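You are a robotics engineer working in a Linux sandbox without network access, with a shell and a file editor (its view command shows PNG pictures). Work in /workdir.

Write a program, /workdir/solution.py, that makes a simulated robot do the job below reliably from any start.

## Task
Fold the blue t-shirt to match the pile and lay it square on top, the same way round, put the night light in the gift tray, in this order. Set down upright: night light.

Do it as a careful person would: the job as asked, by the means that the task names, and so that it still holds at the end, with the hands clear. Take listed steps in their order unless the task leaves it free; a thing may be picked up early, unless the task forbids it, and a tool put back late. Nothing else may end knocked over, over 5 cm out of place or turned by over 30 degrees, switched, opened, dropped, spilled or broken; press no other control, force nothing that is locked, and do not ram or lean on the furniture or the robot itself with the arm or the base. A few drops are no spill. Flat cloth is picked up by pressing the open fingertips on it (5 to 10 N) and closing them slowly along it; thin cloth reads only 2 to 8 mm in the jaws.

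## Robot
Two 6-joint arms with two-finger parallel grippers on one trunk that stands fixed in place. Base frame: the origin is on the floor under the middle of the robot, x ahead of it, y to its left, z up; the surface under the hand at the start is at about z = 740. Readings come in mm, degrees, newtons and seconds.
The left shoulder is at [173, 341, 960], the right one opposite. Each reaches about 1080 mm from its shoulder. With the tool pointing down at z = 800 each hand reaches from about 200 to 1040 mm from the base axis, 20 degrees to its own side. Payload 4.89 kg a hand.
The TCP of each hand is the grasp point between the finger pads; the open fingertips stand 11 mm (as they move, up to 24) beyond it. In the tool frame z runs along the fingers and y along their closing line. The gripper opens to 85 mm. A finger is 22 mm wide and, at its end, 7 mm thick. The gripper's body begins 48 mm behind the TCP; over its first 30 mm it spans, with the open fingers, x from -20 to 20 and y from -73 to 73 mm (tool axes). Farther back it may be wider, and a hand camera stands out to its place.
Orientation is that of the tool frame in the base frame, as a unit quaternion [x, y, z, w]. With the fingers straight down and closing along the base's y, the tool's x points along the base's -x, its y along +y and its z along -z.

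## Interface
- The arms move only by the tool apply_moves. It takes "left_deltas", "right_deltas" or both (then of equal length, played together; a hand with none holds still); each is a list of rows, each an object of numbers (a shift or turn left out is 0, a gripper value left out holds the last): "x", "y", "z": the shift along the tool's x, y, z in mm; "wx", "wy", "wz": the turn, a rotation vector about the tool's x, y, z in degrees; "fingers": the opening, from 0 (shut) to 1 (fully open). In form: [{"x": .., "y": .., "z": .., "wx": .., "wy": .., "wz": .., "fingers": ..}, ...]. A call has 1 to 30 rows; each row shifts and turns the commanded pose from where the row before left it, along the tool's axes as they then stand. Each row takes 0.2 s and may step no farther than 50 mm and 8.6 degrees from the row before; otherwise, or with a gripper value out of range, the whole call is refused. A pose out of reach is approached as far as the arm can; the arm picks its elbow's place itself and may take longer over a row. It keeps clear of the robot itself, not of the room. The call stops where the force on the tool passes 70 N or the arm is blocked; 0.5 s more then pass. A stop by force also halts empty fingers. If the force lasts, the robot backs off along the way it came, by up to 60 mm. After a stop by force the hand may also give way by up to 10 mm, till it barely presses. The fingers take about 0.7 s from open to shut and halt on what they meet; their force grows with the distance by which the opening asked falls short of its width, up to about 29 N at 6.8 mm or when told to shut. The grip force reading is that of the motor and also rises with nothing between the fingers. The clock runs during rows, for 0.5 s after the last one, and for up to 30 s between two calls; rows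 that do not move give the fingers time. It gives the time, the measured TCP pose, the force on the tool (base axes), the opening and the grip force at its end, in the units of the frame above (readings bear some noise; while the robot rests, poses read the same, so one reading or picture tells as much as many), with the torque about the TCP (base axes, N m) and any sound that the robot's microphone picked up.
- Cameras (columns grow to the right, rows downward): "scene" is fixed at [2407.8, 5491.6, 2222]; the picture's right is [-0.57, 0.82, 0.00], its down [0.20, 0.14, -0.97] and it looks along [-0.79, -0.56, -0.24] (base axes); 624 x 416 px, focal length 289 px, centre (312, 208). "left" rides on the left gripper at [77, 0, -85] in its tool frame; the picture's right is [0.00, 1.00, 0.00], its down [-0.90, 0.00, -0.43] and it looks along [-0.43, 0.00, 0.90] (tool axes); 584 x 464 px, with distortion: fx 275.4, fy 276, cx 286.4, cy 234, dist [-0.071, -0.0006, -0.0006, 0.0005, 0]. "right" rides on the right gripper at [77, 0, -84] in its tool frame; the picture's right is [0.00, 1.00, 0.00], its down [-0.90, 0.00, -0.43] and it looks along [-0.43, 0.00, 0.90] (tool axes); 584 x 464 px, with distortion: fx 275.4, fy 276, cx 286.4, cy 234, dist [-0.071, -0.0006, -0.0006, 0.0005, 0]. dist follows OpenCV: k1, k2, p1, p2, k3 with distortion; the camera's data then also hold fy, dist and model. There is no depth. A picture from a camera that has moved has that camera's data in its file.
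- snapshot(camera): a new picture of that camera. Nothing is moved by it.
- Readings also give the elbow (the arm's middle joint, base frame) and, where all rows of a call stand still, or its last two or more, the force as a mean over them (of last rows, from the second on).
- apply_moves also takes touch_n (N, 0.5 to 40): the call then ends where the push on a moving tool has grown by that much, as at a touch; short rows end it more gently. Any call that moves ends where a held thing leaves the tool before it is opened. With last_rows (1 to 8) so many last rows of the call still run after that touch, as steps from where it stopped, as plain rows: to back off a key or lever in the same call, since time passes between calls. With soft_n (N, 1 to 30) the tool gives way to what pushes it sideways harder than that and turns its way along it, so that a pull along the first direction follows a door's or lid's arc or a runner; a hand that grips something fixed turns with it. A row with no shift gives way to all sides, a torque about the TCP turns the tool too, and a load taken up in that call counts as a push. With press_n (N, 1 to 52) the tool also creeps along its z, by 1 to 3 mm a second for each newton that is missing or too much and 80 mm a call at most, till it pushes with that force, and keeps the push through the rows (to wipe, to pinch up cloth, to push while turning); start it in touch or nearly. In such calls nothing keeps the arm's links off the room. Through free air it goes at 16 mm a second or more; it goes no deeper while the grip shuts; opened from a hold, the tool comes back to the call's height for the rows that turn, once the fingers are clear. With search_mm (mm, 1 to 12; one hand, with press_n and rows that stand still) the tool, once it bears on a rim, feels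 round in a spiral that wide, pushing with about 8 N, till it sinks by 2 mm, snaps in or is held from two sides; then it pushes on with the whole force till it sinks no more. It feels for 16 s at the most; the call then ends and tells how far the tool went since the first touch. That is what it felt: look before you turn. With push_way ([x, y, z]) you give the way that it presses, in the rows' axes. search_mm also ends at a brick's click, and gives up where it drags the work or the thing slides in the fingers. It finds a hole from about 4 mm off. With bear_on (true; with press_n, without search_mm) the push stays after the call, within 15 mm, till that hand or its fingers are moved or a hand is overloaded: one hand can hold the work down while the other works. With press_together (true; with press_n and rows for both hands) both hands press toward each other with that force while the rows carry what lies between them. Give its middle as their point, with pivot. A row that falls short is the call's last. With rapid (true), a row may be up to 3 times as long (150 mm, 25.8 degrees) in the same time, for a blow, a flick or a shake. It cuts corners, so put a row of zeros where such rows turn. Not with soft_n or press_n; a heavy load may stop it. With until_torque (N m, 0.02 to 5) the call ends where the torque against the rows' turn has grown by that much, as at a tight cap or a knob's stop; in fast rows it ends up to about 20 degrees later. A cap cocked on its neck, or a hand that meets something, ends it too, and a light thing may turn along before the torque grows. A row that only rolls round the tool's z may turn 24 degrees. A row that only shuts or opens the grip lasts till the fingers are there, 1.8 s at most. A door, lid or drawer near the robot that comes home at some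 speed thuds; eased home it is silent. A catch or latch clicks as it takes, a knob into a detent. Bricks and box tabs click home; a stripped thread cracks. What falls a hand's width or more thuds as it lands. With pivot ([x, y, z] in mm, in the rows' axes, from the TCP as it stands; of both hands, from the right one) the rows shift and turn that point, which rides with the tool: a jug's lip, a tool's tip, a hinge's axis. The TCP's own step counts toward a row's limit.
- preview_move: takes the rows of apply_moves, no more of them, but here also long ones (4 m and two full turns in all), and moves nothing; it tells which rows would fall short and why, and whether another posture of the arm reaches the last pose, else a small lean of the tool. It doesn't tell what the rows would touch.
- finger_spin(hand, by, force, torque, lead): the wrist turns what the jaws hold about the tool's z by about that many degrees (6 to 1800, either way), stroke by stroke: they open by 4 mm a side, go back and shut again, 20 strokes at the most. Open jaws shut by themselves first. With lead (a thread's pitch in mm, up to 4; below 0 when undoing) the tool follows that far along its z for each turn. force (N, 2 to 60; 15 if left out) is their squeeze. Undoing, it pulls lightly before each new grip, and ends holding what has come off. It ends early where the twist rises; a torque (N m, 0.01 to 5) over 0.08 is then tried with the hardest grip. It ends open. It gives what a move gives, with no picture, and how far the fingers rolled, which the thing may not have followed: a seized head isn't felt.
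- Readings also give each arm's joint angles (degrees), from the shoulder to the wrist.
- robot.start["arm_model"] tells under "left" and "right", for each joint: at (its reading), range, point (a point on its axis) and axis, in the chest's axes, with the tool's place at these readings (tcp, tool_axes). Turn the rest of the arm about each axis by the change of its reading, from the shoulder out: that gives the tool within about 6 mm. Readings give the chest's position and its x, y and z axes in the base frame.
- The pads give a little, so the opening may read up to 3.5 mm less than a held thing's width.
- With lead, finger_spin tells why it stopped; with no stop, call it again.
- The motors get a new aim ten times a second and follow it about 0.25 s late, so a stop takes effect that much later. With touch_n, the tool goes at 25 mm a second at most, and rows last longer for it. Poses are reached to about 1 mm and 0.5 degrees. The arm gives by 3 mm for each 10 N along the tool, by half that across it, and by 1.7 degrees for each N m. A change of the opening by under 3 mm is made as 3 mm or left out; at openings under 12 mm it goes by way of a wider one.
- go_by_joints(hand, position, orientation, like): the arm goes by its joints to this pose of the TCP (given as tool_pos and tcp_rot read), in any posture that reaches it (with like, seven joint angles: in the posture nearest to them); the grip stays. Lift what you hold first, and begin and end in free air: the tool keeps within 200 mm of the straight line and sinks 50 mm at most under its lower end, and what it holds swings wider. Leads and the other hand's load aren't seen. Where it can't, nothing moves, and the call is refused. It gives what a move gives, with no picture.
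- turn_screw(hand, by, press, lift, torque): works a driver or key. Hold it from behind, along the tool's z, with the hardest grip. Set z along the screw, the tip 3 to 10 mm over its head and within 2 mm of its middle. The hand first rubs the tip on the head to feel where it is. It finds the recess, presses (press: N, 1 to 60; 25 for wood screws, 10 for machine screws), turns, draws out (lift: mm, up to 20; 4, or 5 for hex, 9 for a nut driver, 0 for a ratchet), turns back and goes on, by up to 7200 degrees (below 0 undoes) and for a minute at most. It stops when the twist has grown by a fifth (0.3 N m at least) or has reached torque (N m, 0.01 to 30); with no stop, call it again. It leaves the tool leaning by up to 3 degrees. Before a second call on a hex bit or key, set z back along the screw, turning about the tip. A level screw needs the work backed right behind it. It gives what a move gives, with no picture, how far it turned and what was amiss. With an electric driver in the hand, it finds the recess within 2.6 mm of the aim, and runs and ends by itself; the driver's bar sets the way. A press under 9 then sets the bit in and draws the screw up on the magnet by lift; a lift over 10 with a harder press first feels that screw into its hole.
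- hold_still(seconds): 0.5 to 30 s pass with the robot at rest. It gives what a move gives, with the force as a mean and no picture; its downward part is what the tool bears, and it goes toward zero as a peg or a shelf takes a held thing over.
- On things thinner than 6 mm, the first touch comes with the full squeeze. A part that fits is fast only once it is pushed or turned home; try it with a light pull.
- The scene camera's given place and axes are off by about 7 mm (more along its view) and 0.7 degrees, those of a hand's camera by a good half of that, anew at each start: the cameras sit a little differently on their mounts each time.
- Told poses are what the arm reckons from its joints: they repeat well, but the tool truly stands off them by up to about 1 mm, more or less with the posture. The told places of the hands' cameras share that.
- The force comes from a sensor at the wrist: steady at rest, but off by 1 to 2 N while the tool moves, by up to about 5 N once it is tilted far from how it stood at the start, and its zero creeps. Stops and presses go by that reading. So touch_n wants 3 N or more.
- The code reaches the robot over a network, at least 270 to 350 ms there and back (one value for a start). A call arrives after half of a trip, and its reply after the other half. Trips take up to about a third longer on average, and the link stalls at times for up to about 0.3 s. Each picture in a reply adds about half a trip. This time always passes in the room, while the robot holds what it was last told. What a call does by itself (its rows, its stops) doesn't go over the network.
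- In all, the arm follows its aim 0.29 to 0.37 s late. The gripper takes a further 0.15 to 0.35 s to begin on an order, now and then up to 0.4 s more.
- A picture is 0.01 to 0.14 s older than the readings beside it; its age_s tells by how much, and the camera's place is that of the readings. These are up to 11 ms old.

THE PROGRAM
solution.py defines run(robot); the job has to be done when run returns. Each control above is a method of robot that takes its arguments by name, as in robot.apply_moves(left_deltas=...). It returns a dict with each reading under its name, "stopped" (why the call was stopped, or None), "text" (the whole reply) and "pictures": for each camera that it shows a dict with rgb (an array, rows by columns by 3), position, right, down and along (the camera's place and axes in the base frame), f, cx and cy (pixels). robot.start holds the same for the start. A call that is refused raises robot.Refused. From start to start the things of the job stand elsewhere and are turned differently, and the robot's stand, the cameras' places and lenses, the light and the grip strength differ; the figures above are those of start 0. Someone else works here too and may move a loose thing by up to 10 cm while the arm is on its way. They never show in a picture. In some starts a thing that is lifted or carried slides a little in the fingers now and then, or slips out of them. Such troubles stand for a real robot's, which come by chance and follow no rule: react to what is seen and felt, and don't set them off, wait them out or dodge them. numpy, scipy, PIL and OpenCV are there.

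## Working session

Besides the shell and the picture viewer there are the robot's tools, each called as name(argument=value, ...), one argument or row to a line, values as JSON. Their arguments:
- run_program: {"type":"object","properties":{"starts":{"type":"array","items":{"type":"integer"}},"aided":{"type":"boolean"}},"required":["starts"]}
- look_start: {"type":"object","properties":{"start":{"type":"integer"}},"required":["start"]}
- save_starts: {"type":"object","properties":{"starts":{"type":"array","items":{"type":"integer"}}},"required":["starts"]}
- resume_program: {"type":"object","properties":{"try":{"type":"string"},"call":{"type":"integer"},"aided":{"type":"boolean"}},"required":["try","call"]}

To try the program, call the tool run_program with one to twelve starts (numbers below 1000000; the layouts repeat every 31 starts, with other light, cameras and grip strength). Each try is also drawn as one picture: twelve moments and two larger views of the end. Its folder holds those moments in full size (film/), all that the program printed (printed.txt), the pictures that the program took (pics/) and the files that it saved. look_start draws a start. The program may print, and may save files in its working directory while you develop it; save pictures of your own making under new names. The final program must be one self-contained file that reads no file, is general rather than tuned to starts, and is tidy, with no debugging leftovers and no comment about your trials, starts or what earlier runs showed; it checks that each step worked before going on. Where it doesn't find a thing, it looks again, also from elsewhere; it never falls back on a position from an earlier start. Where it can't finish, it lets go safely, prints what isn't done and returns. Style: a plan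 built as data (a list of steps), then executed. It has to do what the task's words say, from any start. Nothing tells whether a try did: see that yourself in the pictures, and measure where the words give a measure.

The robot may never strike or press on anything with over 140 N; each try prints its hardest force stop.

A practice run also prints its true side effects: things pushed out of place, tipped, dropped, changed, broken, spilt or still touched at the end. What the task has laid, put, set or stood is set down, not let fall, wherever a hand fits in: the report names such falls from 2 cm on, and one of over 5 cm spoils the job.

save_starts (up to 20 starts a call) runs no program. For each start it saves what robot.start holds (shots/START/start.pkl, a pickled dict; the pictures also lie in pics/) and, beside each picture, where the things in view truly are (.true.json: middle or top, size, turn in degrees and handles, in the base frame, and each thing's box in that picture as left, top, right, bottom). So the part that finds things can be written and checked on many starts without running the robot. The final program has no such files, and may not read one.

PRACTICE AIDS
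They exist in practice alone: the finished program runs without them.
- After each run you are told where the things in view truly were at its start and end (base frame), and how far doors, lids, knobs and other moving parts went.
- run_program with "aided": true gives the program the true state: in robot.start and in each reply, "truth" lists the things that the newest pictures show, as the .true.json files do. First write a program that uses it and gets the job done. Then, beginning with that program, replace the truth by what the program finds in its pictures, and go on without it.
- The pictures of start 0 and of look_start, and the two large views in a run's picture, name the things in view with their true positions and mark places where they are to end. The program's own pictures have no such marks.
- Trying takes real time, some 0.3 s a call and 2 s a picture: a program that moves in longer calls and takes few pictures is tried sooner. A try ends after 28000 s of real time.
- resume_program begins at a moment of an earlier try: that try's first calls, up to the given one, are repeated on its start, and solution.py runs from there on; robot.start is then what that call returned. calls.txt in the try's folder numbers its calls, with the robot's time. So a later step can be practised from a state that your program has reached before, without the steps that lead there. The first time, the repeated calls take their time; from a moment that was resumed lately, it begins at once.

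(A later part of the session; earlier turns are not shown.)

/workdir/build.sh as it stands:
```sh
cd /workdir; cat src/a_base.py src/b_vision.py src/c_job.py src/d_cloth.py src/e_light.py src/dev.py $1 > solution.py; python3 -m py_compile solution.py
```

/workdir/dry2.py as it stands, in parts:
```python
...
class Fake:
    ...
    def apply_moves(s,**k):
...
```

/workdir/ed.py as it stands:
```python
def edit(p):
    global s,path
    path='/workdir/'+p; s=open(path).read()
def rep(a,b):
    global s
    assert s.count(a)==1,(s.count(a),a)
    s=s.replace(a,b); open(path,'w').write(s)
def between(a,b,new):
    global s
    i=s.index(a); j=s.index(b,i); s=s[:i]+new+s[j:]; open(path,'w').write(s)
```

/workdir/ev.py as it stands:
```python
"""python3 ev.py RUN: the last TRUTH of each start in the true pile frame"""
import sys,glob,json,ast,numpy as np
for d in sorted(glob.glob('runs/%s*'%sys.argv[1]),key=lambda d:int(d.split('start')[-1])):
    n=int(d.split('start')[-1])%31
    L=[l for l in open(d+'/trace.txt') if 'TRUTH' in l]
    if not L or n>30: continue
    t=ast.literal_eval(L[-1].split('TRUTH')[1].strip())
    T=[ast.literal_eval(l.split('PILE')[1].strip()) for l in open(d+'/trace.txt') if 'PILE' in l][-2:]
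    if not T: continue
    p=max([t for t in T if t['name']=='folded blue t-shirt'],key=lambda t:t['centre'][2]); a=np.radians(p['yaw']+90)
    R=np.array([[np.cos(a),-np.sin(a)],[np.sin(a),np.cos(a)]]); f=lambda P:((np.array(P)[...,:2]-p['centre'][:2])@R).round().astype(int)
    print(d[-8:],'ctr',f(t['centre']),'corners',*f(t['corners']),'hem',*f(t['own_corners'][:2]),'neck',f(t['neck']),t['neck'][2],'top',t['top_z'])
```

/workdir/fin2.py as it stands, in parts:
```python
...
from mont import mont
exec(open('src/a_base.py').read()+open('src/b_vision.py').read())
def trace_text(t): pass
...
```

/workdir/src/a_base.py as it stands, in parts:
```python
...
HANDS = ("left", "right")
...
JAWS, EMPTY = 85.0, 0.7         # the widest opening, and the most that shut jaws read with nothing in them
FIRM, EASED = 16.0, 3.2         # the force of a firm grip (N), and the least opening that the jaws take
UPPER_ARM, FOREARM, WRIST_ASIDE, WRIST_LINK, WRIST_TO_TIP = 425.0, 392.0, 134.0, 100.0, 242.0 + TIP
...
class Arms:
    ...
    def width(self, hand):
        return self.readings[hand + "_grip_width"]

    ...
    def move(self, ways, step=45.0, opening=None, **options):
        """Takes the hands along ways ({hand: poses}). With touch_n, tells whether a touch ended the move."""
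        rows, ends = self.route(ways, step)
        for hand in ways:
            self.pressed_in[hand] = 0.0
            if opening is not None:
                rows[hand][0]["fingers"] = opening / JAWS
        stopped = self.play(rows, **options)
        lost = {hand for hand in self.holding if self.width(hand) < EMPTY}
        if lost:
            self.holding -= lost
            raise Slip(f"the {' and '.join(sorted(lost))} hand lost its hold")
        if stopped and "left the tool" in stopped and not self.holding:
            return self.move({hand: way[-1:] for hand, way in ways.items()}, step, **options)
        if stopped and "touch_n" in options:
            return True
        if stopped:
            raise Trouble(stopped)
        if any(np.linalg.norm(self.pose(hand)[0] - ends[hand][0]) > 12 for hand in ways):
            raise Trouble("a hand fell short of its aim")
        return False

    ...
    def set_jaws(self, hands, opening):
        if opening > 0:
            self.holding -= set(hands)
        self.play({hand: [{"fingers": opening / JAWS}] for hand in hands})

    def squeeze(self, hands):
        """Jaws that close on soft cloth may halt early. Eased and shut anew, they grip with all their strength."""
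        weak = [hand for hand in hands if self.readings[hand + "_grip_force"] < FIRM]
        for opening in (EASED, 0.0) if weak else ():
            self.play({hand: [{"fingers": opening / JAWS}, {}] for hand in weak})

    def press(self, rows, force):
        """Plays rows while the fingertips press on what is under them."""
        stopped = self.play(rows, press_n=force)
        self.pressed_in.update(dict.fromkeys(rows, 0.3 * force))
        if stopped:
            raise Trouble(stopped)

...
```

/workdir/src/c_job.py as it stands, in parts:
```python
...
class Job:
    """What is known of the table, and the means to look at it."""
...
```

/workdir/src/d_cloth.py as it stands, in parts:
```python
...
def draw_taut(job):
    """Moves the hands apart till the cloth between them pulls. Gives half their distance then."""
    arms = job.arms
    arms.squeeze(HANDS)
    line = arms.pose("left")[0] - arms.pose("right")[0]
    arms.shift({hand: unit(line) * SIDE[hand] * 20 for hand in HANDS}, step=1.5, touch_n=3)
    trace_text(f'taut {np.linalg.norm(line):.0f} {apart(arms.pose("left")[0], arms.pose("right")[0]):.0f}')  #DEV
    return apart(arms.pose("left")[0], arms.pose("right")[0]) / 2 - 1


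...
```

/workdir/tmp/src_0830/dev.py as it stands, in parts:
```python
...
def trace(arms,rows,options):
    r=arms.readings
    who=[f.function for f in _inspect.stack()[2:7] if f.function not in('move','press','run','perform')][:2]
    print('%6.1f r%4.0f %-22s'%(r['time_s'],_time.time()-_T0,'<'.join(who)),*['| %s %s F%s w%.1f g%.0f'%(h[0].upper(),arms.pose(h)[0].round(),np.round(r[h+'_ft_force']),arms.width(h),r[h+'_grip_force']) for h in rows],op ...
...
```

run_program(
  starts=[93,100,99,47,48,49,50,51,108,125,127,136],
  aided=true,
)

```text
start 93: the program ran to its end; ended at 438 s after 208 calls; force stops 0; side effects: none; picture: runs/043_start93/film.png
truly, at the start (base frame, mm): blue t-shirt middle [727.0, 82.0, 742.0], its own corners (two of the hem, then the upper outer ends) [[469.0, -103.0, 742.0], [466.0, 262.0, 743.0], [852.0, 357.0, 743.0], [856.0, -191.0, 743.0]], the middle of its top edge [951.0, 84.0, 742.0], 100% lying open; night light middle [779.0, 488.0, 768.0], turned -94.0 degrees; works tray top [816.0, -315.0, 744.0], turned -102.0 degrees; folded blue t-shirt middle [588.0, -352.0, 771.0], turned -92.0 degrees; folded blue t-shirt middle [585.0, -362.0, 750.0], turned -95.0 degrees; gift tray middle [816.0, -315.0, 751.0], turned -102.0 degrees
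truly, at the end (base frame, mm): blue t-shirt middle [576.0, -356.0, 793.0], its own corners (two of the hem, then the upper outer ends) [[711.0, -321.0, 792.0], [693.0, -401.0, 792.0], [548.0, -341.0, 786.0], [580.0, -404.0, 805.0]], the middle of its top edge [678.0, -365.0, 788.0], 28% lying open; night light middle [818.0, -313.0, 772.0], turned -106.0 degrees; works tray top [816.0, -315.0, 744.0], turned -102.0 degrees; folded blue t-shirt middle [588.0, -352.0, 771.0], turned -92.0 degrees; folded blue t-shirt middle [585.0, -362.0, 750.0], turned -95.0 degrees
Done.

start 100: the program ran to its end; ended at 444 s after 226 calls; force stops 0; side effects: none; picture: runs/043_start100/film.png
truly, at the start (base frame, mm): blue t-shirt middle [679.0, 41.0, 742.0], its own corners (two of the hem, then the upper outer ends) [[430.0, -156.0, 742.0], [409.0, 208.0, 742.0], [790.0, 323.0, 743.0], [821.0, -225.0, 743.0]], the middle of its top edge [903.0, 54.0, 742.0], 100% lying open; night light middle [782.0, 382.0, 768.0], turned -63.0 degrees; works tray top [892.0, -349.0, 744.0], turned -95.0 degrees; folded blue t-shirt middle [600.0, -375.0, 771.0], turned -88.0 degrees; folded blue t-shirt middle [598.0, -383.0, 750.0], turned -91.0 degrees; gift tray middle [892.0, -349.0, 751.0], turned -95.0 degrees
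truly, at the end (base frame, mm): blue t-shirt middle [592.0, -375.0, 793.0], its own corners (two of the hem, then the upper outer ends) [[715.0, -320.0, 797.0], [717.0, -413.0, 792.0], [581.0, -365.0, 786.0], [570.0, -397.0, 793.0]], the middle of its top edge [700.0, -367.0, 789.0], 29% lying open; night light middle [894.0, -348.0, 772.0], turned -62.0 degrees; works tray top [892.0, -349.0, 744.0], turned -95.0 degrees; folded blue t-shirt middle [600.0, -375.0, 771.0], turned -88.0 degrees; folded blue t-shirt middle [598.0, -383.0, 750.0], turned -91.0 degrees
Done.

start 99: the program ran to its end; ended at 496 s after 235 calls; force stops 0; side effects: none; picture: runs/043_start99/film.png
truly, at the start (base frame, mm): blue t-shirt middle [723.0, -110.0, 742.0], its own corners (two of the hem, then the upper outer ends) [[458.0, -285.0, 742.0], [469.0, 79.0, 742.0], [858.0, 161.0, 743.0], [842.0, -388.0, 743.0]], the middle of its top edge [947.0, -116.0, 742.0], 100% lying open; night light middle [575.0, 305.0, 768.0], turned -136.0 degrees; works tray top [915.0, -490.0, 744.0], turned -114.0 degrees; folded blue t-shirt middle [567.0, -495.0, 771.0], turned -91.0 degrees; folded blue t-shirt middle [565.0, -504.0, 750.0], turned -94.0 degrees
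truly, at the end (base frame, mm): blue t-shirt middle [560.0, -497.0, 793.0], its own corners (two of the hem, then the upper outer ends) [[682.0, -449.0, 800.0], [683.0, -540.0, 792.0], [551.0, -467.0, 786.0], [556.0, -536.0, 792.0]], the middle of its top edge [670.0, -503.0, 788.0], 27% lying open; night light middle [917.0, -489.0, 772.0], turned -151.0 degrees; works tray top [915.0, -490.0, 744.0], turned -114.0 degrees; folded blue t-shirt middle [567.0, -495.0, 771.0], turned -91.0 degrees; folded blue t-shirt middle [565.0, -504.0, 750.0], turned -94.0 degrees
bring the night light within reach: stopped in row 11 (left hand): the held thing left the tool; the commanded pose is now the measured one
Done.

start 47: the program ran to its end; ended at 449 s after 207 calls; force stops 0; side effects: none; picture: runs/043_start47/film.png
truly, at the start (base frame, mm): blue t-shirt middle [723.0, -1.0, 742.0], its own corners (two of the hem, then the upper outer ends) [[461.0, -180.0, 742.0], [466.0, 184.0, 742.0], [853.0, 272.0, 743.0], [846.0, -277.0, 743.0]], the middle of its top edge [947.0, -4.0, 742.0], 100% lying open; night light middle [793.0, 416.0, 768.0], turned -71.0 degrees; works tray top [921.0, -425.0, 744.0], turned -61.0 degrees; folded blue t-shirt middle [589.0, -384.0, 771.0], turned -87.0 degrees; folded blue t-shirt middle [589.0, -390.0, 750.0], turned -89.0 degrees
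truly, at the end (base frame, mm): blue t-shirt middle [579.0, -383.0, 793.0], its own corners (two of the hem, then the upper outer ends) [[703.0, -329.0, 792.0], [707.0, -414.0, 793.0], [557.0, -365.0, 786.0], [568.0, -425.0, 794.0]], the middle of its top edge [686.0, -369.0, 790.0], 28% lying open; night light middle [921.0, -425.0, 772.0], turned -71.0 degrees; works tray top [921.0, -425.0, 744.0], turned -61.0 degrees; folded blue t-shirt middle [589.0, -384.0, 771.0], turned -87.0 degrees; folded blue t-shirt middle [589.0, -390.0, 750.0], turned -89.0 degrees
Done.

start 48: the program ran to its end; ended at 550 s after 262 calls; force stops 0; side effects: none; picture: runs/043_start48/film.png
truly, at the start (base frame, mm): blue t-shirt middle [730.0, 116.0, 742.0], its own corners (two of the hem, then the upper outer ends) [[474.0, -71.0, 742.0], [467.0, 293.0, 742.0], [852.0, 393.0, 743.0], [862.0, -156.0, 743.0]], the middle of its top edge [954.0, 120.0, 742.0], 100% lying open; night light middle [671.0, 433.0, 768.0], turned -165.0 degrees; works tray top [886.0, -355.0, 744.0], turned -101.0 degrees; folded blue t-shirt middle [575.0, -360.0, 771.0], turned -92.0 degrees; folded blue t-shirt middle [572.0, -370.0, 750.0], turned -94.0 degrees; gift tray middle [886.0, -355.0, 751.0], turned -101.0 degrees
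truly, at the end (base frame, mm): blue t-shirt middle [564.0, -357.0, 793.0], its own corners (two of the hem, then the upper outer ends) [[691.0, -312.0, 793.0], [684.0, -407.0, 800.0], [547.0, -325.0, 786.0], [556.0, -399.0, 791.0]], the middle of its top edge [675.0, -358.0, 787.0], 27% lying open; night light middle [888.0, -355.0, 772.0], turned 154.0 degrees; works tray top [886.0, -355.0, 744.0], turned -101.0 degrees; folded blue t-shirt middle [575.0, -360.0, 771.0], turned -92.0 degrees; folded blue t-shirt middle [572.0, -370.0, 750.0], turned -94.0 degrees
bring the night light within reach: the left hand lost its hold
Done.

start 49: the program ran to its end; ended at 461 s after 211 calls; force stops 0; side effects: none; picture: runs/043_start49/film.png
truly, at the start (base frame, mm): blue t-shirt middle [722.0, 17.0, 742.0], its own corners (two of the hem, then the upper outer ends) [[474.0, -180.0, 742.0], [452.0, 184.0, 742.0], [832.0, 299.0, 743.0], [865.0, -249.0, 743.0]], the middle of its top edge [946.0, 31.0, 742.0], 100% lying open; night light middle [724.0, 392.0, 768.0], turned 164.0 degrees; works tray top [907.0, -409.0, 744.0], turned -98.0 degrees; folded blue t-shirt middle [595.0, -433.0, 771.0], turned -93.0 degrees; folded blue t-shirt middle [592.0, -445.0, 750.0], turned -96.0 degrees
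truly, at the end (base frame, mm): blue t-shirt middle [583.0, -441.0, 793.0], its own corners (two of the hem, then the upper outer ends) [[708.0, -411.0, 791.0], [702.0, -485.0, 797.0], [558.0, -417.0, 786.0], [556.0, -455.0, 791.0]], the middle of its top edge [689.0, -449.0, 787.0], 29% lying open; night light middle [907.0, -408.0, 772.0], turned 163.0 degrees; works tray top [907.0, -409.0, 744.0], turned -98.0 degrees; folded blue t-shirt middle [595.0, -433.0, 771.0], turned -93.0 degrees; folded blue t-shirt middle [592.0, -445.0, 750.0], turned -96.0 degrees
Done.

start 50: the program ran to its end; ended at 475 s after 223 calls; force stops 0; side effects: none; picture: runs/043_start50/film.png
truly, at the start (base frame, mm): blue t-shirt middle [711.0, 90.0, 742.0], its own corners (two of the hem, then the upper outer ends) [[477.0, -124.0, 742.0], [430.0, 238.0, 742.0], [802.0, 378.0, 743.0], [872.0, -166.0, 743.0]], the middle of its top edge [933.0, 118.0, 742.0], 100% lying open; night light middle [678.0, 423.0, 768.0], turned 15.0 degrees; works tray top [902.0, -339.0, 744.0], turned -67.0 degrees; folded blue t-shirt middle [592.0, -393.0, 771.0], turned -81.0 degrees; folded blue t-shirt middle [595.0, -395.0, 750.0], turned -84.0 degrees; gift tray middle [902.0, -339.0, 751.0], turned -67.0 degrees
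truly, at the end (base frame, mm): blue t-shirt middle [583.0, -393.0, 792.0], its own corners (two of the hem, then the upper outer ends) [[694.0, -332.0, 792.0], [714.0, -429.0, 791.0], [567.0, -368.0, 786.0], [573.0, -424.0, 793.0]], the middle of its top edge [694.0, -376.0, 788.0], 28% lying open; night light middle [902.0, -336.0, 772.0], turned 16.0 degrees; works tray top [902.0, -339.0, 744.0], turned -67.0 degrees; folded blue t-shirt middle [593.0, -393.0, 771.0], turned -81.0 degrees; folded blue t-shirt middle [595.0, -395.0, 750.0], turned -84.0 degrees
Done.

start 51: the program ran to its end; ended at 467 s after 217 calls; force stops 0; side effects: none; picture: runs/043_start51/film.png
truly, at the start (base frame, mm): blue t-shirt middle [757.0, 14.0, 742.0], its own corners (two of the hem, then the upper outer ends) [[505.0, -178.0, 742.0], [490.0, 186.0, 742.0], [873.0, 293.0, 743.0], [895.0, -255.0, 743.0]], the middle of its top edge [981.0, 23.0, 742.0], 100% lying open; night light middle [595.0, 361.0, 768.0], turned 47.0 degrees; works tray top [930.0, -404.0, 744.0], turned -71.0 degrees; folded blue t-shirt middle [619.0, -425.0, 771.0], turned -91.0 degrees; folded blue t-shirt middle [617.0, -434.0, 750.0], turned -94.0 degrees
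truly, at the end (base frame, mm): blue t-shirt middle [610.0, -432.0, 792.0], its own corners (two of the hem, then the upper outer ends) [[737.0, -380.0, 793.0], [735.0, -466.0, 791.0], [582.0, -412.0, 786.0], [612.0, -474.0, 790.0]], the middle of its top edge [721.0, -430.0, 791.0], 28% lying open; night light middle [932.0, -406.0, 772.0], turned 48.0 degrees; works tray top [930.0, -404.0, 744.0], turned -71.0 degrees; folded blue t-shirt middle [619.0, -425.0, 771.0], turned -91.0 degrees; folded blue t-shirt middle [617.0, -434.0, 750.0], turned -94.0 degrees
Done.

start 108: the program ran to its end; ended at 462 s after 223 calls; force stops 0; side effects: none; picture: runs/043_start108/film.png
truly, at the start (base frame, mm): blue t-shirt middle [707.0, 23.0, 742.0], its own corners (two of the hem, then the upper outer ends) [[453.0, -167.0, 742.0], [442.0, 198.0, 742.0], [826.0, 301.0, 743.0], [842.0, -247.0, 743.0]], the middle of its top edge [931.0, 30.0, 742.0], 100% lying open; night light middle [900.0, 300.0, 768.0], turned 151.0 degrees; folded blue t-shirt middle [566.0, -400.0, 771.0], turned -91.0 degrees; folded blue t-shirt middle [564.0, -410.0, 750.0], turned -94.0 degrees; gift tray middle [793.0, -500.0, 751.0], turned -77.0 degrees
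truly, at the end (base frame, mm): blue t-shirt middle [554.0, -400.0, 794.0], its own corners (two of the hem, then the upper outer ends) [[676.0, -360.0, 797.0], [659.0, -435.0, 791.0], [527.0, -394.0, 786.0], [520.0, -409.0, 793.0]], the middle of its top edge [663.0, -399.0, 787.0], 28% lying open; night light middle [793.0, -497.0, 772.0], turned 152.0 degrees; works tray top [793.0, -500.0, 744.0], turned -77.0 degrees; folded blue t-shirt middle [566.0, -400.0, 771.0], turned -91.0 degrees; folded blue t-shirt middle [564.0, -410.0, 750.0], turned -94.0 degrees; gift tray middle [793.0, -500.0, 751.0], turned -77.0 degrees
Done.

start 125: the program ran to its end; ended at 456 s after 214 calls; force stops 0; side effects: none; picture: runs/043_start125/film.png
truly, at the start (base frame, mm): blue t-shirt middle [787.0, -47.0, 742.0], its own corners (two of the hem, then the upper outer ends) [[531.0, -235.0, 742.0], [524.0, 130.0, 742.0], [908.0, 230.0, 743.0], [920.0, -319.0, 743.0]], the middle of its top edge [1011.0, -42.0, 742.0], 100% lying open; night light middle [810.0, 433.0, 768.0], turned 26.0 degrees; folded blue t-shirt middle [641.0, -539.0, 771.0], turned -92.0 degrees; folded blue t-shirt middle [639.0, -550.0, 750.0], turned -94.0 degrees
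truly, at the end (base frame, mm): blue t-shirt middle [629.0, -546.0, 794.0], its own corners (two of the hem, then the upper outer ends) [[762.0, -507.0, 794.0], [744.0, -581.0, 793.0], [616.0, -501.0, 786.0], [614.0, -585.0, 790.0]], the middle of its top edge [735.0, -548.0, 787.0], 27% lying open; night light middle [936.0, -511.0, 772.0], turned 26.0 degrees; works tray top [937.0, -509.0, 744.0], turned -96.0 degrees; folded blue t-shirt middle [641.0, -540.0, 771.0], turned -92.0 degrees; folded blue t-shirt middle [639.0, -550.0, 750.0], turned -94.0 degrees
Done.

start 127: the program ran to its end; ended at 448 s after 219 calls; force stops 0; side effects: none; picture: runs/043_start127/film.png
truly, at the start (base frame, mm): blue t-shirt middle [750.0, 48.0, 742.0], its own corners (two of the hem, then the upper outer ends) [[482.0, -121.0, 742.0], [500.0, 243.0, 742.0], [890.0, 316.0, 743.0], [863.0, -232.0, 743.0]], the middle of its top edge [974.0, 37.0, 742.0], 100% lying open; night light middle [707.0, 368.0, 768.0], turned 87.0 degrees; works tray top [910.0, -342.0, 744.0], turned -80.0 degrees; folded blue t-shirt middle [637.0, -393.0, 771.0], turned -101.0 degrees; folded blue t-shirt middle [633.0, -406.0, 750.0], turned -104.0 degrees
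truly, at the end (base frame, mm): blue t-shirt middle [627.0, -389.0, 792.0], its own corners (two of the hem, then the upper outer ends) [[752.0, -377.0, 798.0], [734.0, -459.0, 795.0], [622.0, -367.0, 786.0], [611.0, -419.0, 790.0]], the middle of its top edge [735.0, -417.0, 788.0], 28% lying open; night light middle [910.0, -342.0, 772.0], turned 77.0 degrees; works tray top [910.0, -342.0, 744.0], turned -80.0 degrees; folded blue t-shirt middle [637.0, -393.0, 771.0], turned -101.0 degrees; folded blue t-shirt middle [633.0, -406.0, 750.0], turned -104.0 degrees
Done.

start 136: the program ran to its end; ended at 474 s after 225 calls; force stops 0; side effects: none; picture: runs/043_start136/film.png
truly, at the start (base frame, mm): blue t-shirt middle [790.0, -120.0, 742.0], its own corners (two of the hem, then the upper outer ends) [[538.0, -312.0, 742.0], [523.0, 52.0, 742.0], [906.0, 159.0, 743.0], [928.0, -389.0, 743.0]], the middle of its top edge [1014.0, -111.0, 742.0], 100% lying open; night light middle [924.0, 173.0, 768.0], turned -78.0 degrees; works tray top [881.0, -533.0, 744.0], turned -71.0 degrees; folded blue t-shirt middle [615.0, -567.0, 771.0], turned -90.0 degrees; folded blue t-shirt middle [613.0, -575.0, 750.0], turned -92.0 degrees; gift tray middle [881.0, -533.0, 751.0], turned -71.0 degrees
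truly, at the end (base frame, mm): blue t-shirt middle [606.0, -572.0, 793.0], its own corners (two of the hem, then the upper outer ends) [[732.0, -532.0, 792.0], [727.0, -621.0, 796.0], [584.0, -541.0, 790.0], [589.0, -596.0, 800.0]], the middle of its top edge [719.0, -573.0, 788.0], 27% lying open; night light middle [882.0, -531.0, 772.0], turned -77.0 degrees; works tray top [881.0, -533.0, 744.0], turned -71.0 degrees; folded blue t-shirt middle [615.0, -567.0, 771.0], turned -90.0 degrees; folded blue t-shirt middle [613.0, -575.0, 750.0], turned -92.0 degrees
Done.
```

```bash
cd /workdir; cat > grips.sh <<'EOF'
for d in runs/$1_*; do echo -n "${d#*_} "; grep -E "swing<|lay_on_pile|draw_taut" $d/trace.txt | grep -E "\| [LR] .*\| [LR] " | sed -E 's/^ *([0-9.]+) r *[0-9]+ ([a-z_<]+) .*w([0-9.]+) g([0-9]+) .*w([0-9.]+) g([0-9]+).*/\3:\4,\5:\6/; s/^ .*w([0-9.]+) g([0-9]+) .*w([0-9.]+) g([0-9]+).*/\1:\2,\3:\4/' | tr '\n' ' '; grep -hE "grown|MISSED" $d/trace.txt | tr '\n' ' '; echo; done
EOF
bash grips.sh 043; python3 ev.py 043; python3 fin2.py 043
```

```text
start100 3.2:21,3.2:21 2.4:21,2.4:21 4.4:3,3.2:21 4.4:3,3.2:20 6.4:18,7.6:12 6.4:18,7.6:12 6.4:18,7.6:12 6.4:17,7.6:12 6.4:18,7.6:12 6.4:18,7.6:12 6.4:18,7.6:12    pile grown by 41.0 
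start108 2.7:28,4.1:5 2.0:28,2.7:28 3.2:28,3.2:28 3.2:28,3.2:27 6.5:22,6.5:28 6.5:22,6.0:28 6.5:22,6.0:27 6.5:21,6.0:28 6.5:22,6.0:27 6.5:22,6.0:27 6.5:22,6.0:28    pile grown by 37.0 
start125 4.0:9,3.6:4 3.3:28,2.3:28 3.3:28,3.3:28 3.3:27,3.3:28 5.9:28,5.9:22 5.9:28,5.9:22 5.9:28,5.9:23 5.9:28,5.9:23 5.9:28,5.9:23 5.9:28,5.9:23 5.9:28,5.9:23    pile grown by 34.0 
start127 3.3:23,4.8:3 3.9:4,2.7:23 3.3:23,4.5:3 3.3:23,4.5:3 8.4:20,6.9:18 8.1:19,6.9:17 8.1:19,6.9:18 8.1:19,6.9:18 7.5:18,6.9:18 7.5:18,6.9:18 7.5:18,6.9:18    pile grown by 32.0 
start136 2.8:32,2.4:33 3.8:4,2.1:33 3.1:33,3.8:5 3.1:33,3.8:5 5.2:33,6.6:28 4.9:33,6.6:27 4.9:33,6.6:27 4.9:33,6.6:27 4.9:33,6.6:28 4.9:33,6.6:28 4.9:33,6.6:28    pile grown by 39.0 
start47 2.9:41,2.1:41 4.0:7,3.6:8 4.0:5,3.2:26 4.0:5,3.2:26 6.8:14,6.1:32 6.8:13,6.1:30 6.1:41,6.1:31 6.1:41,6.1:31 6.1:40,6.1:31 6.1:41,6.1:32 6.1:41,6.1:31    pile grown by 34.0 
start48 4.0:6,2.1:39 2.7:39,3.6:12 3.6:11,4.0:6 3.6:10,4.0:6 5.7:39,6.3:15 5.7:39,6.3:15 5.7:39,5.7:39 5.7:39,5.7:39 5.7:39,5.7:38 5.7:39,5.7:38 5.7:39,5.7:39    MISSED ['left']    pile grown by 37.0 
start49 2.1:39,2.1:39 3.1:39,4.5:4 3.1:38,3.1:39 3.1:39,3.1:38 6.3:14,5.9:38 6.3:14,5.9:39 6.3:13,5.9:39 6.3:13,5.9:38 6.3:13,5.9:39 6.3:14,5.9:39 6.3:14,5.9:39    pile grown by 37.0 
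start50 3.1:22,3.1:22 3.1:22,2.3:22 4.4:3,2.7:22 4.4:3,2.7:22 6.3:12,6.3:16 6.3:12,6.3:17 6.3:12,6.3:17 6.3:12,6.3:17 6.7:13,6.3:17 6.7:13,6.7:16 6.7:13,6.7:17    pile grown by 33.0 
start51 4.3:3,3.6:22 4.0:3,1.6:23 4.0:4,3.2:23 4.0:4,3.2:23 5.9:11,6.8:17 5.9:10,6.8:18 5.2:23,6.8:17 5.2:23,6.8:18 5.2:23,6.8:17 5.2:23,6.8:18 5.2:23,6.8:18    pile grown by 31.0 
start93 4.0:5,3.2:38 3.2:38,2.9:17 3.2:38,3.6:17 3.2:38,3.6:17 5.8:27,6.5:30 5.0:27,6.5:29 5.8:26,6.5:29 5.0:27,6.5:29 5.8:27,6.5:30 5.8:27,6.5:30 5.8:28,6.5:29    pile grown by 34.0 
start99 3.6:20,4.1:5 2.7:20,2.4:20 4.4:2,2.7:20 4.4:2,2.7:20 6.8:9,6.8:17 6.8:10,6.8:17 6.8:9,6.8:17 6.8:9,6.8:16 6.8:9,6.8:17 6.8:9,6.8:17 7.1:10,6.8:18    pile grown by 32.0 
_start47 ctr [-10   2] corners [117 -99] [121 108] [-111  105] [-108 -100] hem [117  49] [116 -36] neck [98 10] 790 top 814
_start48 ctr [-11   3] corners [113 -96] [113 109] [-117  102] [-106  -99] hem [114  52] [111 -43] neck [100   5] 787 top 814
_start49 ctr [-12  -9] corners [122  88] [-111   99] [-107 -109] [ 116 -110] hem [112  28] [110 -46] neck [ 95 -11] 787 top 815
_start50 ctr [-10   2] corners [ 107 -116] [116  95] [-109  109] [-114  -95] hem [109  44] [114 -54] neck [102   1] 788 top 811
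_start51 ctr [-9 -7] corners [120 -93] [107 107] [-116   91] [-103 -113] hem [117  47] [117 -39] neck [102  -3] 791 top 812
_start93 ctr [-12  -4] corners [121  96] [-111  101] [-110 -101] [ 113 -110] hem [122  35] [107 -45] neck [ 90 -10] 788 top 813
_start99 ctr [-7 -2] corners [ 122 -108] [115 104] [-111  100] [-106 -102] hem [114  48] [117 -43] neck [103  -6] 788 top 813
start100 ctr [-8  0] corners [ 118 -104] [123 102] [-113  105] [-108  -99] hem [117  51] [116 -42] neck [100   5] 789 top 813
start108 ctr [-12   0] corners [110 -98] [114 104] [-115  105] [-110 -100] hem [109  42] [ 94 -33] neck [97  3] 787 top 816
start125 ctr [-12  -6] corners [104  96] [-108  102] [-112 -100] [ 117 -105] hem [120  37] [104 -37] neck [94 -5] 787 top 813
start127 ctr [-11   2] corners [115  95] [-110  110] [-114  -95] [ 109 -111] hem [110  38] [108 -46] neck [101  -5] 788 top 812
start136 ctr [-9 -5] corners [112  90] [-108  105] [-112 -100] [ 109 -108] hem [117  35] [112 -54] neck [104  -6] 788 top 814
```

```bash
cd /workdir; for s in 99 49 51; do echo $s; grep -B1 -E "squeeze" runs/043_start$s/trace.txt | sed -E 's/\[[^]]*\] F\[[^]]*\]//g' | cut -c1-110; done
```

```text
99
  71.0 r 150 sweep_up<pinch         | R  w4.1 g5 | L  w4.4 g6 {'press_n': 7.0} 
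  73.5 r 186 squeeze<sweep_up       | R  w4.4 g4 | L  w4.4 g6  
  79.7 r 279 squeeze<sweep_up       | R  w3.6 g20 | L  w4.4 g6  
--
 113.5 r 481 sweep_up<pinch         | L  w3.6 g4 | R  w3.6 g2 {'press_n': 7.0} 
 115.9 r 515 squeeze<sweep_up       | L  w3.6 g2 | R  w3.6 g2  
 122.0 r 592 squeeze<sweep_up       | L  w2.7 g19 | R  w3.6 g2  
--
 155.0 r 782 sweep_up<pinch         | L  w4.8 g3 | R  w2.7 g20 {'press_n': 7.0} 
 157.3 r 818 squeeze<sweep_up       | L  w4.8 g3  
 163.5 r 912 squeeze<sweep_up       | L  w4.8 g2  
--
 233.0 r1436 sweep_up<pinch         | L  w7.7 g10 | R  w7.1 g18 {'press_n': 8} 
 235.8 r1509 squeeze<sweep_up       | L  w7.1 g9  
 242.0 r1686 squeeze<sweep_up       | L  w7.1 g10  
--
 248.7 r1843 lay_on_pile<<module>   | L  w6.8 g10 | R  w6.8 g17  
 250.1 r1866 squeeze<draw_taut      | L  w6.8 g9  
 256.3 r1958 squeeze<draw_taut      | L  w6.8 g9  
--
 270.6 r2192 lay_on_pile<<module>   | L  w6.8 g9 | R  w6.8 g17  
 272.0 r2214 squeeze<draw_taut      | L  w6.8 g9  
 278.1 r2299 squeeze<draw_taut      | L  w6.8 g9  
49
 115.2 r 378 sweep_up<pinch         | L  w3.1 g39 | R  w4.9 g6 {'press_n': 7.0} 
 116.9 r 399 squeeze<sweep_up       | R  w4.9 g6  
 123.1 r 478 squeeze<sweep_up       | R  w4.9 g6  
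--
 157.3 r 682 sweep_up<pinch         | L  w3.1 g39 | R  w5.2 g7 {'press_n': 7.0} 
 159.6 r 713 squeeze<sweep_up       | R  w4.9 g4  
 165.8 r 804 squeeze<sweep_up       | R  w4.9 g5  
--
 243.5 r1339 sweep_up<pinch         | L  w6.6 g15 | R  w7.7 g15 {'press_n': 8} 
 246.3 r1396 squeeze<sweep_up       | L  w6.3 g14 | R  w6.6 g18  
 252.6 r1523 squeeze<sweep_up       | L  w6.3 g15 | R  w5.9 g39  
--
 258.9 r1661 lay_on_pile<<module>   | L  w6.3 g14 | R  w5.9 g39  
 260.3 r1687 squeeze<draw_taut      | L  w6.3 g13  
 266.5 r1788 squeeze<draw_taut      | L  w6.3 g13  
--
 280.9 r2058 lay_on_pile<<module>   | L  w6.3 g13 | R  w5.9 g39  
 282.4 r2083 squeeze<draw_taut      | L  w6.3 g14  
 288.6 r2195 squeeze<draw_taut      | L  w6.3 g14  
51
  73.8 r 142 sweep_up<pinch         | R  w4.0 g6 | L  w3.6 g23 {'press_n': 7.0} 
  77.7 r 197 squeeze<sweep_up       | R  w4.3 g3  
  84.0 r 291 squeeze<sweep_up       | R  w4.3 g3  
--
 118.9 r 543 sweep_up<pinch         | L  w4.0 g4 | R  w1.6 g23 {'press_n': 7.0} 
 120.8 r 570 squeeze<sweep_up       | L  w4.0 g3  
 127.0 r 647 squeeze<sweep_up       | L  w4.0 g4  
--
 160.6 r 836 sweep_up<pinch         | L  w4.9 g6 | R  w3.2 g23 {'press_n': 7.0} 
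 162.5 r 866 squeeze<sweep_up       | L  w4.3 g4  
 168.7 r 960 squeeze<sweep_up       | L  w4.3 g4  
--
 243.1 r1549 sweep_up<pinch         | L  w6.8 g12 | R  w7.6 g12 {'press_n': 8} 
 245.9 r1641 squeeze<sweep_up       | L  w6.5 g12 | R  w6.8 g18  
 252.1 r1836 squeeze<sweep_up       | L  w6.5 g12 | R  w6.8 g18  
--
 258.2 r1969 lay_on_pile<<module>   | L  w5.9 g10 | R  w6.8 g18  
 259.7 r1995 squeeze<draw_taut      | L  w5.9 g10  
 265.9 r2096 squeeze<draw_taut      | L  w5.9 g11  
```

```bash
cd /workdir; for s in 99 48; do echo $s; sed -n '/== bring the night/,/== stand the/p' runs/043_start$s/trace.txt | cut -c1-200; done
```

```text
99
   == bring the night light within reach
 361.7 r2772 overviews<find_anywhere | L [ 559.  239. 1180.] F[ 0.  1. -2.] w85.2 g0 | R [ 560. -240. 1180.] F[0. 0. 1.] w85.2 g0  
 365.3 r2778 overviews<find_anywhere | L [ 641.  381. 1151.] F[ 1.  0. -1.] w85.2 g0 | R [ 640. -381. 1150.] F[-0.  0.  0.] w85.2 g0  
 368.9 r2785 park<look              | L [ 480.  430. 1020.] F[ 1.  0. -1.] w85.2 g0  
 371.7 r2788 look<find              | R [ 922. -485.  948.] F[0. 0. 1.] w85.2 g0  
   tray [ 915.6 -490.2  760. ] -24
 375.8 r2793 park<look              | R [ 480. -430. 1020.] F[0. 0. 1.] w85.2 g0  
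 377.9 r2797 look<find              | L [632. 306. 916.] F[ 1.  0. -1.] w85.2 g0  
   light [575.5 306.2 776. ]
 380.6 r2802 take_light<shift_light | L [575. 306. 880.] F[ 1. -0. -1.] w70.0 g0  
   dome [573.9 307.4 776. ] 872
 382.7 r2805 take_light<shift_light | L [574. 307. 816.] F[ 1.  0. -1.] w70.0 g0  
   dome [574.5 308.  776. ] 987
 387.1 r2809 take_light<shift_light | L [575. 308. 750.] F[ 1.  0. -1.] w70.0 g0 {'touch_n': 6} 
 389.5 r2811 set_jaws<take_light    | L [575. 308. 750.] F[ 1. -0. -1.] w39.6 g20  
 392.7 r2814 shift_light<hand_light_over | L [746.  93. 766.] F[ 1.  0. -1.] w10.0 g2  stopped in row 11 (left hand): the held thing left the tool; the commanded pose is now the measured one
 394.6 r2816 let_go<<module>        | L [746.  93. 743.] F[ 1.  1. -1.] w0.0 g15 {'touch_n': 4} 
 396.2 r2817 set_jaws<let_go        | L [746.  93. 744.] F[ 2.  1. -1.] w16.0 g0  
 397.4 r2819 set_jaws<let_go        | R [ 480. -430. 1020.] F[ 1. -1.  0.] w85.2 g0  
 399.1 r2820 rise<let_go            | L [746.  93. 890.] F[ 1.  1. -2.] w16.0 g0  
 402.2 r2823 park<let_go            | L [ 480.  430. 1021.] F[ 1.  0. -2.] w85.2 g0  
   == bring the night light within reach
 405.3 r2825 look<find              | R [ 920. -486.  948.] F[ 0. -1.  0.] w85.2 g0  
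   tray [ 915.5 -490.   760. ] -24
 409.8 r2830 park<look              | R [ 480. -430. 1019.] F[ 0. -1.  1.] w85.2 g0  
 412.7 r2833 look<find              | L [630. 309. 916.] F[ 0.  0. -1.] w85.2 g0  
   light [679.9 165.  776. ]
 415.4 r2835 take_light<shift_light | L [680. 165. 879.] F[ 0.  1. -1.] w70.4 g0  
   dome [680.5 163.5 776. ] 866
 418.4 r2838 take_light<shift_light | L [680. 163. 814.] F[ 1.  0. -1.] w70.4 g0  
   dome [681.2 164.  776. ] 976
 422.6 r2841 take_light<shift_light | L [681. 164. 750.] F[ 1.  0. -1.] w70.4 g0 {'touch_n': 6} 
 424.4 r2842 set_jaws<take_light    | L [681. 164. 750.] F[ 1.  0. -1.] w39.3 g20  
 427.2 r2845 shift_light<hand_light_over | L [821.   0. 767.] F[ 0.  0. -1.] w39.3 g20  
 428.8 r2846 set_down<shift_light   | L [821.   0. 755.] F[ 1.  1. -1.] w39.3 g20 {'touch_n': 4} 
 431.1 r2848 set_down<shift_light   | L [821.   0. 750.] F[ 1.  0. -0.] w39.3 g20 {'touch_n': 4} stopped in row 7 (left hand): the force on the tool changed by as much as was asked; the commanded pose
 432.7 r2849 set_jaws<set_down      | L [821.   0. 750.] F[ 1.  0. -1.] w57.1 g0  
 434.3 r2850 rise<set_down          | L [821.   1. 870.] F[ 1.  0. -1.] w57.1 g0  
 436.1 r2852 look<find              | L [842.  18. 925.] F[ 1. -0. -1.] w85.2 g0  
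   light [821.4   2.4 776. ]
   == stand the night light in the tray
48
   == bring the night light within reach
 402.1 r2835 overviews<find_anywhere | L [ 560.  240. 1180.] F[0. 0. 0.] w85.3 g0 | R [ 560. -240. 1180.] F[-0. -0. -0.] w84.8 g0  
 406.3 r2840 park<look              | L [ 479.  430. 1020.] F[0. 0. 0.] w85.3 g0  
 409.6 r2842 look<find              | R [ 898. -351.  945.] F[-1. -0. -0.] w84.8 g0  
   tray [ 885.6 -355.8  760. ] -10
 413.6 r2846 park<look              | R [ 479. -429. 1018.] F[ 0. -0. -0.] w84.8 g0  
 417.1 r2848 look<find              | L [727. 564. 917.] F[-0.  1.  0.] w85.3 g0  
   light [671.1 562.8 776. ]
 420.8 r2851 take_light<shift_light | L [672. 562. 879.] F[0. 0. 0.] w70.3 g0  
   dome [669.2 564.7 776. ] 850
 423.2 r2854 take_light<shift_light | L [668. 565. 815.] F[0. 1. 1.] w70.3 g0  
   dome [669.2 565.  776. ] 981
 427.7 r2858 take_light<shift_light | L [669. 565. 750.] F[-0.  0.  0.] w70.3 g0 {'touch_n': 6} 
 430.2 r2859 set_jaws<take_light    | L [669. 565. 750.] F[0. 0. 0.] w39.9 g38  
 433.3 r2862 shift_light<hand_light_over | L [742. 288. 765.] F[ 0.  0. -1.] w0.0 g22  stopped in row 11 (left hand): the held thing left the tool; the commanded pose is now the measured one
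 434.9 r2863 set_jaws<let_go        | L [742. 287. 766.] F[ 0.  0. -0.] w16.0 g0  
 436.2 r2863 set_jaws<let_go        | R [ 480. -429. 1018.] F[-0. -0. -0.] w84.8 g0  
 437.9 r2864 rise<let_go            | L [742. 288. 890.] F[0. 0. 0.] w16.0 g0  
 440.6 r2866 park<let_go            | L [ 481.  430. 1020.] F[-0. -0.  0.] w85.3 g0  
   == bring the night light within reach
 444.6 r2868 look<find              | R [ 903. -359.  948.] F[-0. -0. -0.] w84.8 g0  
   tray [ 885.8 -355.8  760. ] -10
 448.4 r2871 park<look              | R [ 479. -429. 1018.] F[-0. -1.  0.] w84.8 g0  
 450.9 r2873 look<find              | L [725. 566. 917.] F[-0.  1. -1.] w85.3 g0  
 453.0 r2876 look<find              | L [726. 565. 955.] F[-1.  0.  0.] w85.3 g0  
 455.5 r2879 look<find              | L [718. 537. 993.] F[-0.  1. -0.] w85.3 g0  
 459.0 r2883 look<find              | L [718. 593. 995.] F[-0.  1. -0.] w85.3 g0  
 462.9 r2887 overviews<find_anywhere | L [ 560.  240. 1179.] F[ 0. -0.  0.] w85.3 g0 | R [ 559. -240. 1179.] F[-0. -1. -0.] w84.8 g0  
 468.1 r2893 park<look              | R [ 480. -429. 1018.] F[-0. -0.  0.] w84.8 g0  
 471.0 r2895 look<find              | L [759. 357. 915.] F[-0.  0.  0.] w85.3 g0  
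   light [706.5 358.8 776. ]
 474.1 r2898 take_light<shift_light | L [706. 358. 881.] F[0. 0. 1.] w70.3 g0  
   dome [706.3 359.4 776. ] 826
 476.4 r2902 take_light<shift_light | L [706. 360. 815.] F[0. 0. 0.] w70.3 g0  
   dome [650.1 325.5 776. ] 945
 478.6 r2906 take_light<shift_light | L [651. 326. 815.] F[0. 0. 0.] w70.3 g0  
   dome [649.1 324.9 776. ] 951
 483.0 r2912 take_light<shift_light | L [648. 324. 750.] F[-0.  0.  0.] w70.3 g0 {'touch_n': 6} 
 485.6 r2915 set_jaws<take_light    | L [648. 324. 750.] F[0. 0. 0.] w39.7 g38  
 489.4 r2922 shift_light<hand_light_over | L [819.  -0. 766.] F[ 0.  0. -0.] w39.7 g39  
 491.1 r2924 set_down<shift_light   | L [819.  -0. 755.] F[-0.  1.  0.] w39.7 g38 {'touch_n': 4} 
 493.1 r2927 set_down<shift_light   | L [820.   0. 750.] F[ 0. -0.  1.] w39.7 g38 {'touch_n': 4} stopped in row 5 (left hand): the force on the tool changed by as much as was asked; the commanded pose
 494.8 r2929 set_jaws<set_down      | L [820.   0. 750.] F[ 0. -0.  0.] w58.0 g0  
 496.4 r2930 rise<set_down          | L [820.  -0. 870.] F[-0.  0. -1.] w58.0 g0  
 500.2 r2936 park<look              | L [ 483.  431. 1021.] F[ 0. -0.  0.] w85.3 g0  
 504.9 r2940 look<find              | R [840. -20. 924.] F[ 0.  0. -1.] w84.8 g0  
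   light [819.   -0.4 776. ]
   == stand the night light in the tray
```

```bash
cd /workdir; awk '$2>=70 && $2<=90' runs/043_start51/calls.txt | tr '\n' ';'; cat > x9.py <<'EOF'

def run(robot):
    job=Job(robot); arms=job.arms
    def jaws(o):
        t=arms.readings['time_s']
        r=robot.apply_moves(right_deltas=[{"fingers":o/85}]); arms.readings.update(r)
        trace_text(f"asked {o} took {r['time_s']-t:.1f} w {r['right_grip_width']} g {r['right_grip_force']} {r['text'].split(chr(10))[-1][:200] if 'chest' not in r['text'].split(chr(10))[-1] else ''}")
    for e in (3.2,3.2,3.6,3.6,4.2,4.2,5,5,3.2,3.2,3.2,3.2,6,6):
        jaws(e); jaws(0)
EOF
bash build.sh x9.py
```

```text
36 70.2 s apply_moves;37 73.8 s apply_moves;38 77.7 s apply_moves;39 84.0 s apply_moves;40 87.5 s apply_moves;41 89.2 s apply_moves;
```

resume_program(
  try="043_start51",
  call=37,
  aided=true,
)

```text
start 51: the program ran to its end; ended at 168 s after 28 calls; force stops 0; side effects: works tee is still touched; picture: runs/044_start51/film.png
truly, at the start (base frame, mm): blue t-shirt middle [757.0, 14.0, 742.0], its own corners (two of the hem, then the upper outer ends) [[505.0, -178.0, 742.0], [490.0, 186.0, 742.0], [873.0, 293.0, 743.0], [895.0, -255.0, 743.0]], the middle of its top edge [981.0, 23.0, 742.0], 100% lying open; night light middle [595.0, 361.0, 768.0], turned 47.0 degrees; works tray top [930.0, -404.0, 744.0], turned -71.0 degrees; folded blue t-shirt middle [619.0, -425.0, 771.0], turned -91.0 degrees; folded blue t-shirt middle [617.0, -434.0, 750.0], turned -94.0 degrees
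truly, at the end (base frame, mm): blue t-shirt middle [755.0, 11.0, 742.0], its own corners (two of the hem, then the upper outer ends) [[504.0, -160.0, 741.0], [487.0, 180.0, 742.0], [869.0, 291.0, 742.0], [894.0, -230.0, 745.0]], the middle of its top edge [978.0, 21.0, 742.0], 100% lying open; night light middle [595.0, 361.0, 768.0], turned 47.0 degrees; works tray top [930.0, -404.0, 744.0], turned -71.0 degrees; gift tray middle [930.0, -404.0, 751.0], turned -71.0 degrees; folded blue t-shirt middle [619.0, -425.0, 771.0], turned -91.0 degrees
```

```bash
cd /workdir; cat runs/044_start51/trace.txt
```

```text
   asked 3.2 took 3.9 w 4.3 g 2.9 
   asked 0 took 6.1 w 4.3 g 2.6 
   asked 3.2 took 1.3 w 4.3 g 3.0 
   asked 0 took 6.0 w 4.3 g 3.1 
   asked 3.6 took 1.2 w 4.3 g 2.8 
   asked 0 took 6.0 w 4.3 g 2.7 
   asked 3.6 took 1.2 w 4.3 g 2.5 
   asked 0 took 6.1 w 4.3 g 2.6 
   asked 4.2 took 1.2 w 4.3 g 2.9 
   asked 0 took 6.0 w 4.3 g 2.3 
   asked 4.2 took 1.3 w 4.3 g 2.8 
   asked 0 took 6.0 w 4.3 g 2.5 
   asked 5 took 1.9 w 5.2 g 0.8 
   asked 0 took 1.7 w 3.2 g 22.9 
   asked 5 took 1.8 w 5.2 g 1.2 
   asked 0 took 1.5 w 3.2 g 23.3 
   asked 3.2 took 1.9 w 4.3 g 4.1 
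   asked 0 took 6.0 w 4.3 g 3.6 
   asked 3.2 took 1.2 w 4.3 g 3.8 
   asked 0 took 6.0 w 4.3 g 3.9 
   asked 3.2 took 1.2 w 4.3 g 4.1 
   asked 0 took 6.0 w 4.3 g 4.0 
   asked 3.2 took 1.3 w 4.3 g 3.9 
   asked 0 took 6.0 w 4.3 g 4.0 
   asked 6 took 1.9 w 6.8 g 0.0 
   asked 0 took 1.7 w 3.2 g 22.1 
   asked 6 took 1.9 w 4.3 g 4.6 
   asked 0 took 6.0 w 4.3 g 4.5 
```

```bash
cd /workdir; sed -i 's/for e in (.*):/for e in (8,8,8,8,8,3.2,8,3.2,8,7,7,7,7,3.2,7,9,9,9):/' x9.py; bash build.sh x9.py
```

```text
(no output)
```

resume_program(
  try="043_start51",
  call=37,
  aided=true,
)

```text
start 51: the program ran to its end; ended at 146 s after 36 calls; force stops 0; side effects: works tee is still touched; picture: runs/045_start51/film.png
truly, at the start (base frame, mm): blue t-shirt middle [757.0, 14.0, 742.0], its own corners (two of the hem, then the upper outer ends) [[505.0, -178.0, 742.0], [490.0, 186.0, 742.0], [873.0, 293.0, 743.0], [895.0, -255.0, 743.0]], the middle of its top edge [981.0, 23.0, 742.0], 100% lying open; night light middle [595.0, 361.0, 768.0], turned 47.0 degrees; works tray top [930.0, -404.0, 744.0], turned -71.0 degrees; folded blue t-shirt middle [619.0, -425.0, 771.0], turned -91.0 degrees; folded blue t-shirt middle [617.0, -434.0, 750.0], turned -94.0 degrees
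truly, at the end (base frame, mm): blue t-shirt middle [755.0, 11.0, 742.0], its own corners (two of the hem, then the upper outer ends) [[504.0, -160.0, 741.0], [487.0, 180.0, 742.0], [869.0, 291.0, 742.0], [894.0, -230.0, 745.0]], the middle of its top edge [978.0, 21.0, 742.0], 100% lying open; works tray top [930.0, -404.0, 744.0], turned -71.0 degrees; gift tray middle [930.0, -404.0, 751.0], turned -71.0 degrees; folded blue t-shirt middle [619.0, -425.0, 771.0], turned -91.0 degrees; folded blue t-shirt middle [617.0, -434.0, 750.0], turned -94.0 degrees
```

```bash
cd /workdir; cat runs/045_start51/trace.txt | paste - -
```

```text
   asked 8 took 2.5 w 7.9 g 0.1 	   asked 0 took 1.6 w 3.6 g 17.2 
   asked 8 took 1.6 w 7.2 g 0.6 	   asked 0 took 1.4 w 3.2 g 20.7 
   asked 8 took 2.0 w 6.5 g 0.5 	   asked 0 took 1.6 w 3.2 g 22.4 
   asked 8 took 2.2 w 8.5 g 0.1 	   asked 0 took 1.6 w 3.6 g 14.4 
   asked 8 took 2.1 w 7.6 g 0.1 	   asked 0 took 1.4 w 3.6 g 19.0 
   asked 3.2 took 2.0 w 4.3 g 3.4 	   asked 0 took 6.0 w 4.3 g 2.7 
   asked 8 took 1.9 w 8.8 g 0.0 	   asked 0 took 1.6 w 3.6 g 13.8 
   asked 3.2 took 1.2 w 3.6 g 13.5 	   asked 0 took 1.2 w 3.6 g 14.0 
   asked 8 took 1.8 w 7.6 g 0.6 	   asked 0 took 1.6 w 3.2 g 18.9 
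   asked 7 took 1.9 w 6.8 g 0.3 	   asked 0 took 1.7 w 3.2 g 21.2 
   asked 7 took 1.8 w 6.8 g 0.0 	   asked 0 took 1.7 w 3.2 g 22.2 
   asked 7 took 1.9 w 6.5 g 0.1 	   asked 0 took 1.6 w 3.2 g 22.8 
   asked 7 took 1.9 w 6.8 g 0.6 	   asked 0 took 1.6 w 3.2 g 21.8 
   asked 3.2 took 1.9 w 4.3 g 3.5 	   asked 0 took 6.1 w 4.3 g 3.0 
   asked 7 took 1.9 w 6.5 g 0.0 	   asked 0 took 1.6 w 3.2 g 22.7 
   asked 9 took 1.6 w 8.8 g 0.2 	   asked 0 took 1.6 w 3.6 g 13.6 
   asked 9 took 2.1 w 7.6 g 0.9 	   asked 0 took 1.7 w 3.2 g 18.3 
   asked 9 took 2.1 w 8.8 g 1.0 	   asked 0 took 2.2 w 3.2 g 22.7 
```

```bash
cd /workdir; cat > tmp/p4.py <<'EOF'
import sys; sys.path.insert(0,'/workdir')
from ed import *
edit('src/d_cloth.py')
rep('''    arms.squeeze(HANDS)
''','')
edit('src/a_base.py')
between("    def squeeze(self, hands):","    def press(self, rows, force):",'''    def squeeze(self, hands):
        """Jaws that close on soft cloth may halt early. Eased and shut anew, they grip with all their strength."""
        for _ in range(2):
            weak = [hand for hand in hands if self.readings[hand + "_grip_force"] < FIRM]
            if weak:
                self.set_jaws(weak, EASED)
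                self.set_jaws(weak, 0)

''')
rep("FIRM, EASED = 16.0, 3.2         # the force of a firm grip (N), and the least opening that the jaws take",
    "FIRM, EASED = 17.0, 7.0         # the force of a firm grip (N), and the opening from which a weak one is renewed")
rep('''        lost = {hand for hand in self.holding if self.width(hand) < EMPTY}
        if lost:''','''        slipped = bool(stopped) and "left the tool" in stopped
        lost = {hand for hand in self.holding if self.width(hand) < EMPTY or slipped and f"{hand} hand" in stopped}
        if lost:''')
rep('''        if stopped and "left the tool" in stopped and not self.holding:''','''        if slipped and not self.holding:''')
EOF
python3 tmp/p4.py; bash build.sh x8.py; python3 fin2.py 043
```

```text
(no output)
```

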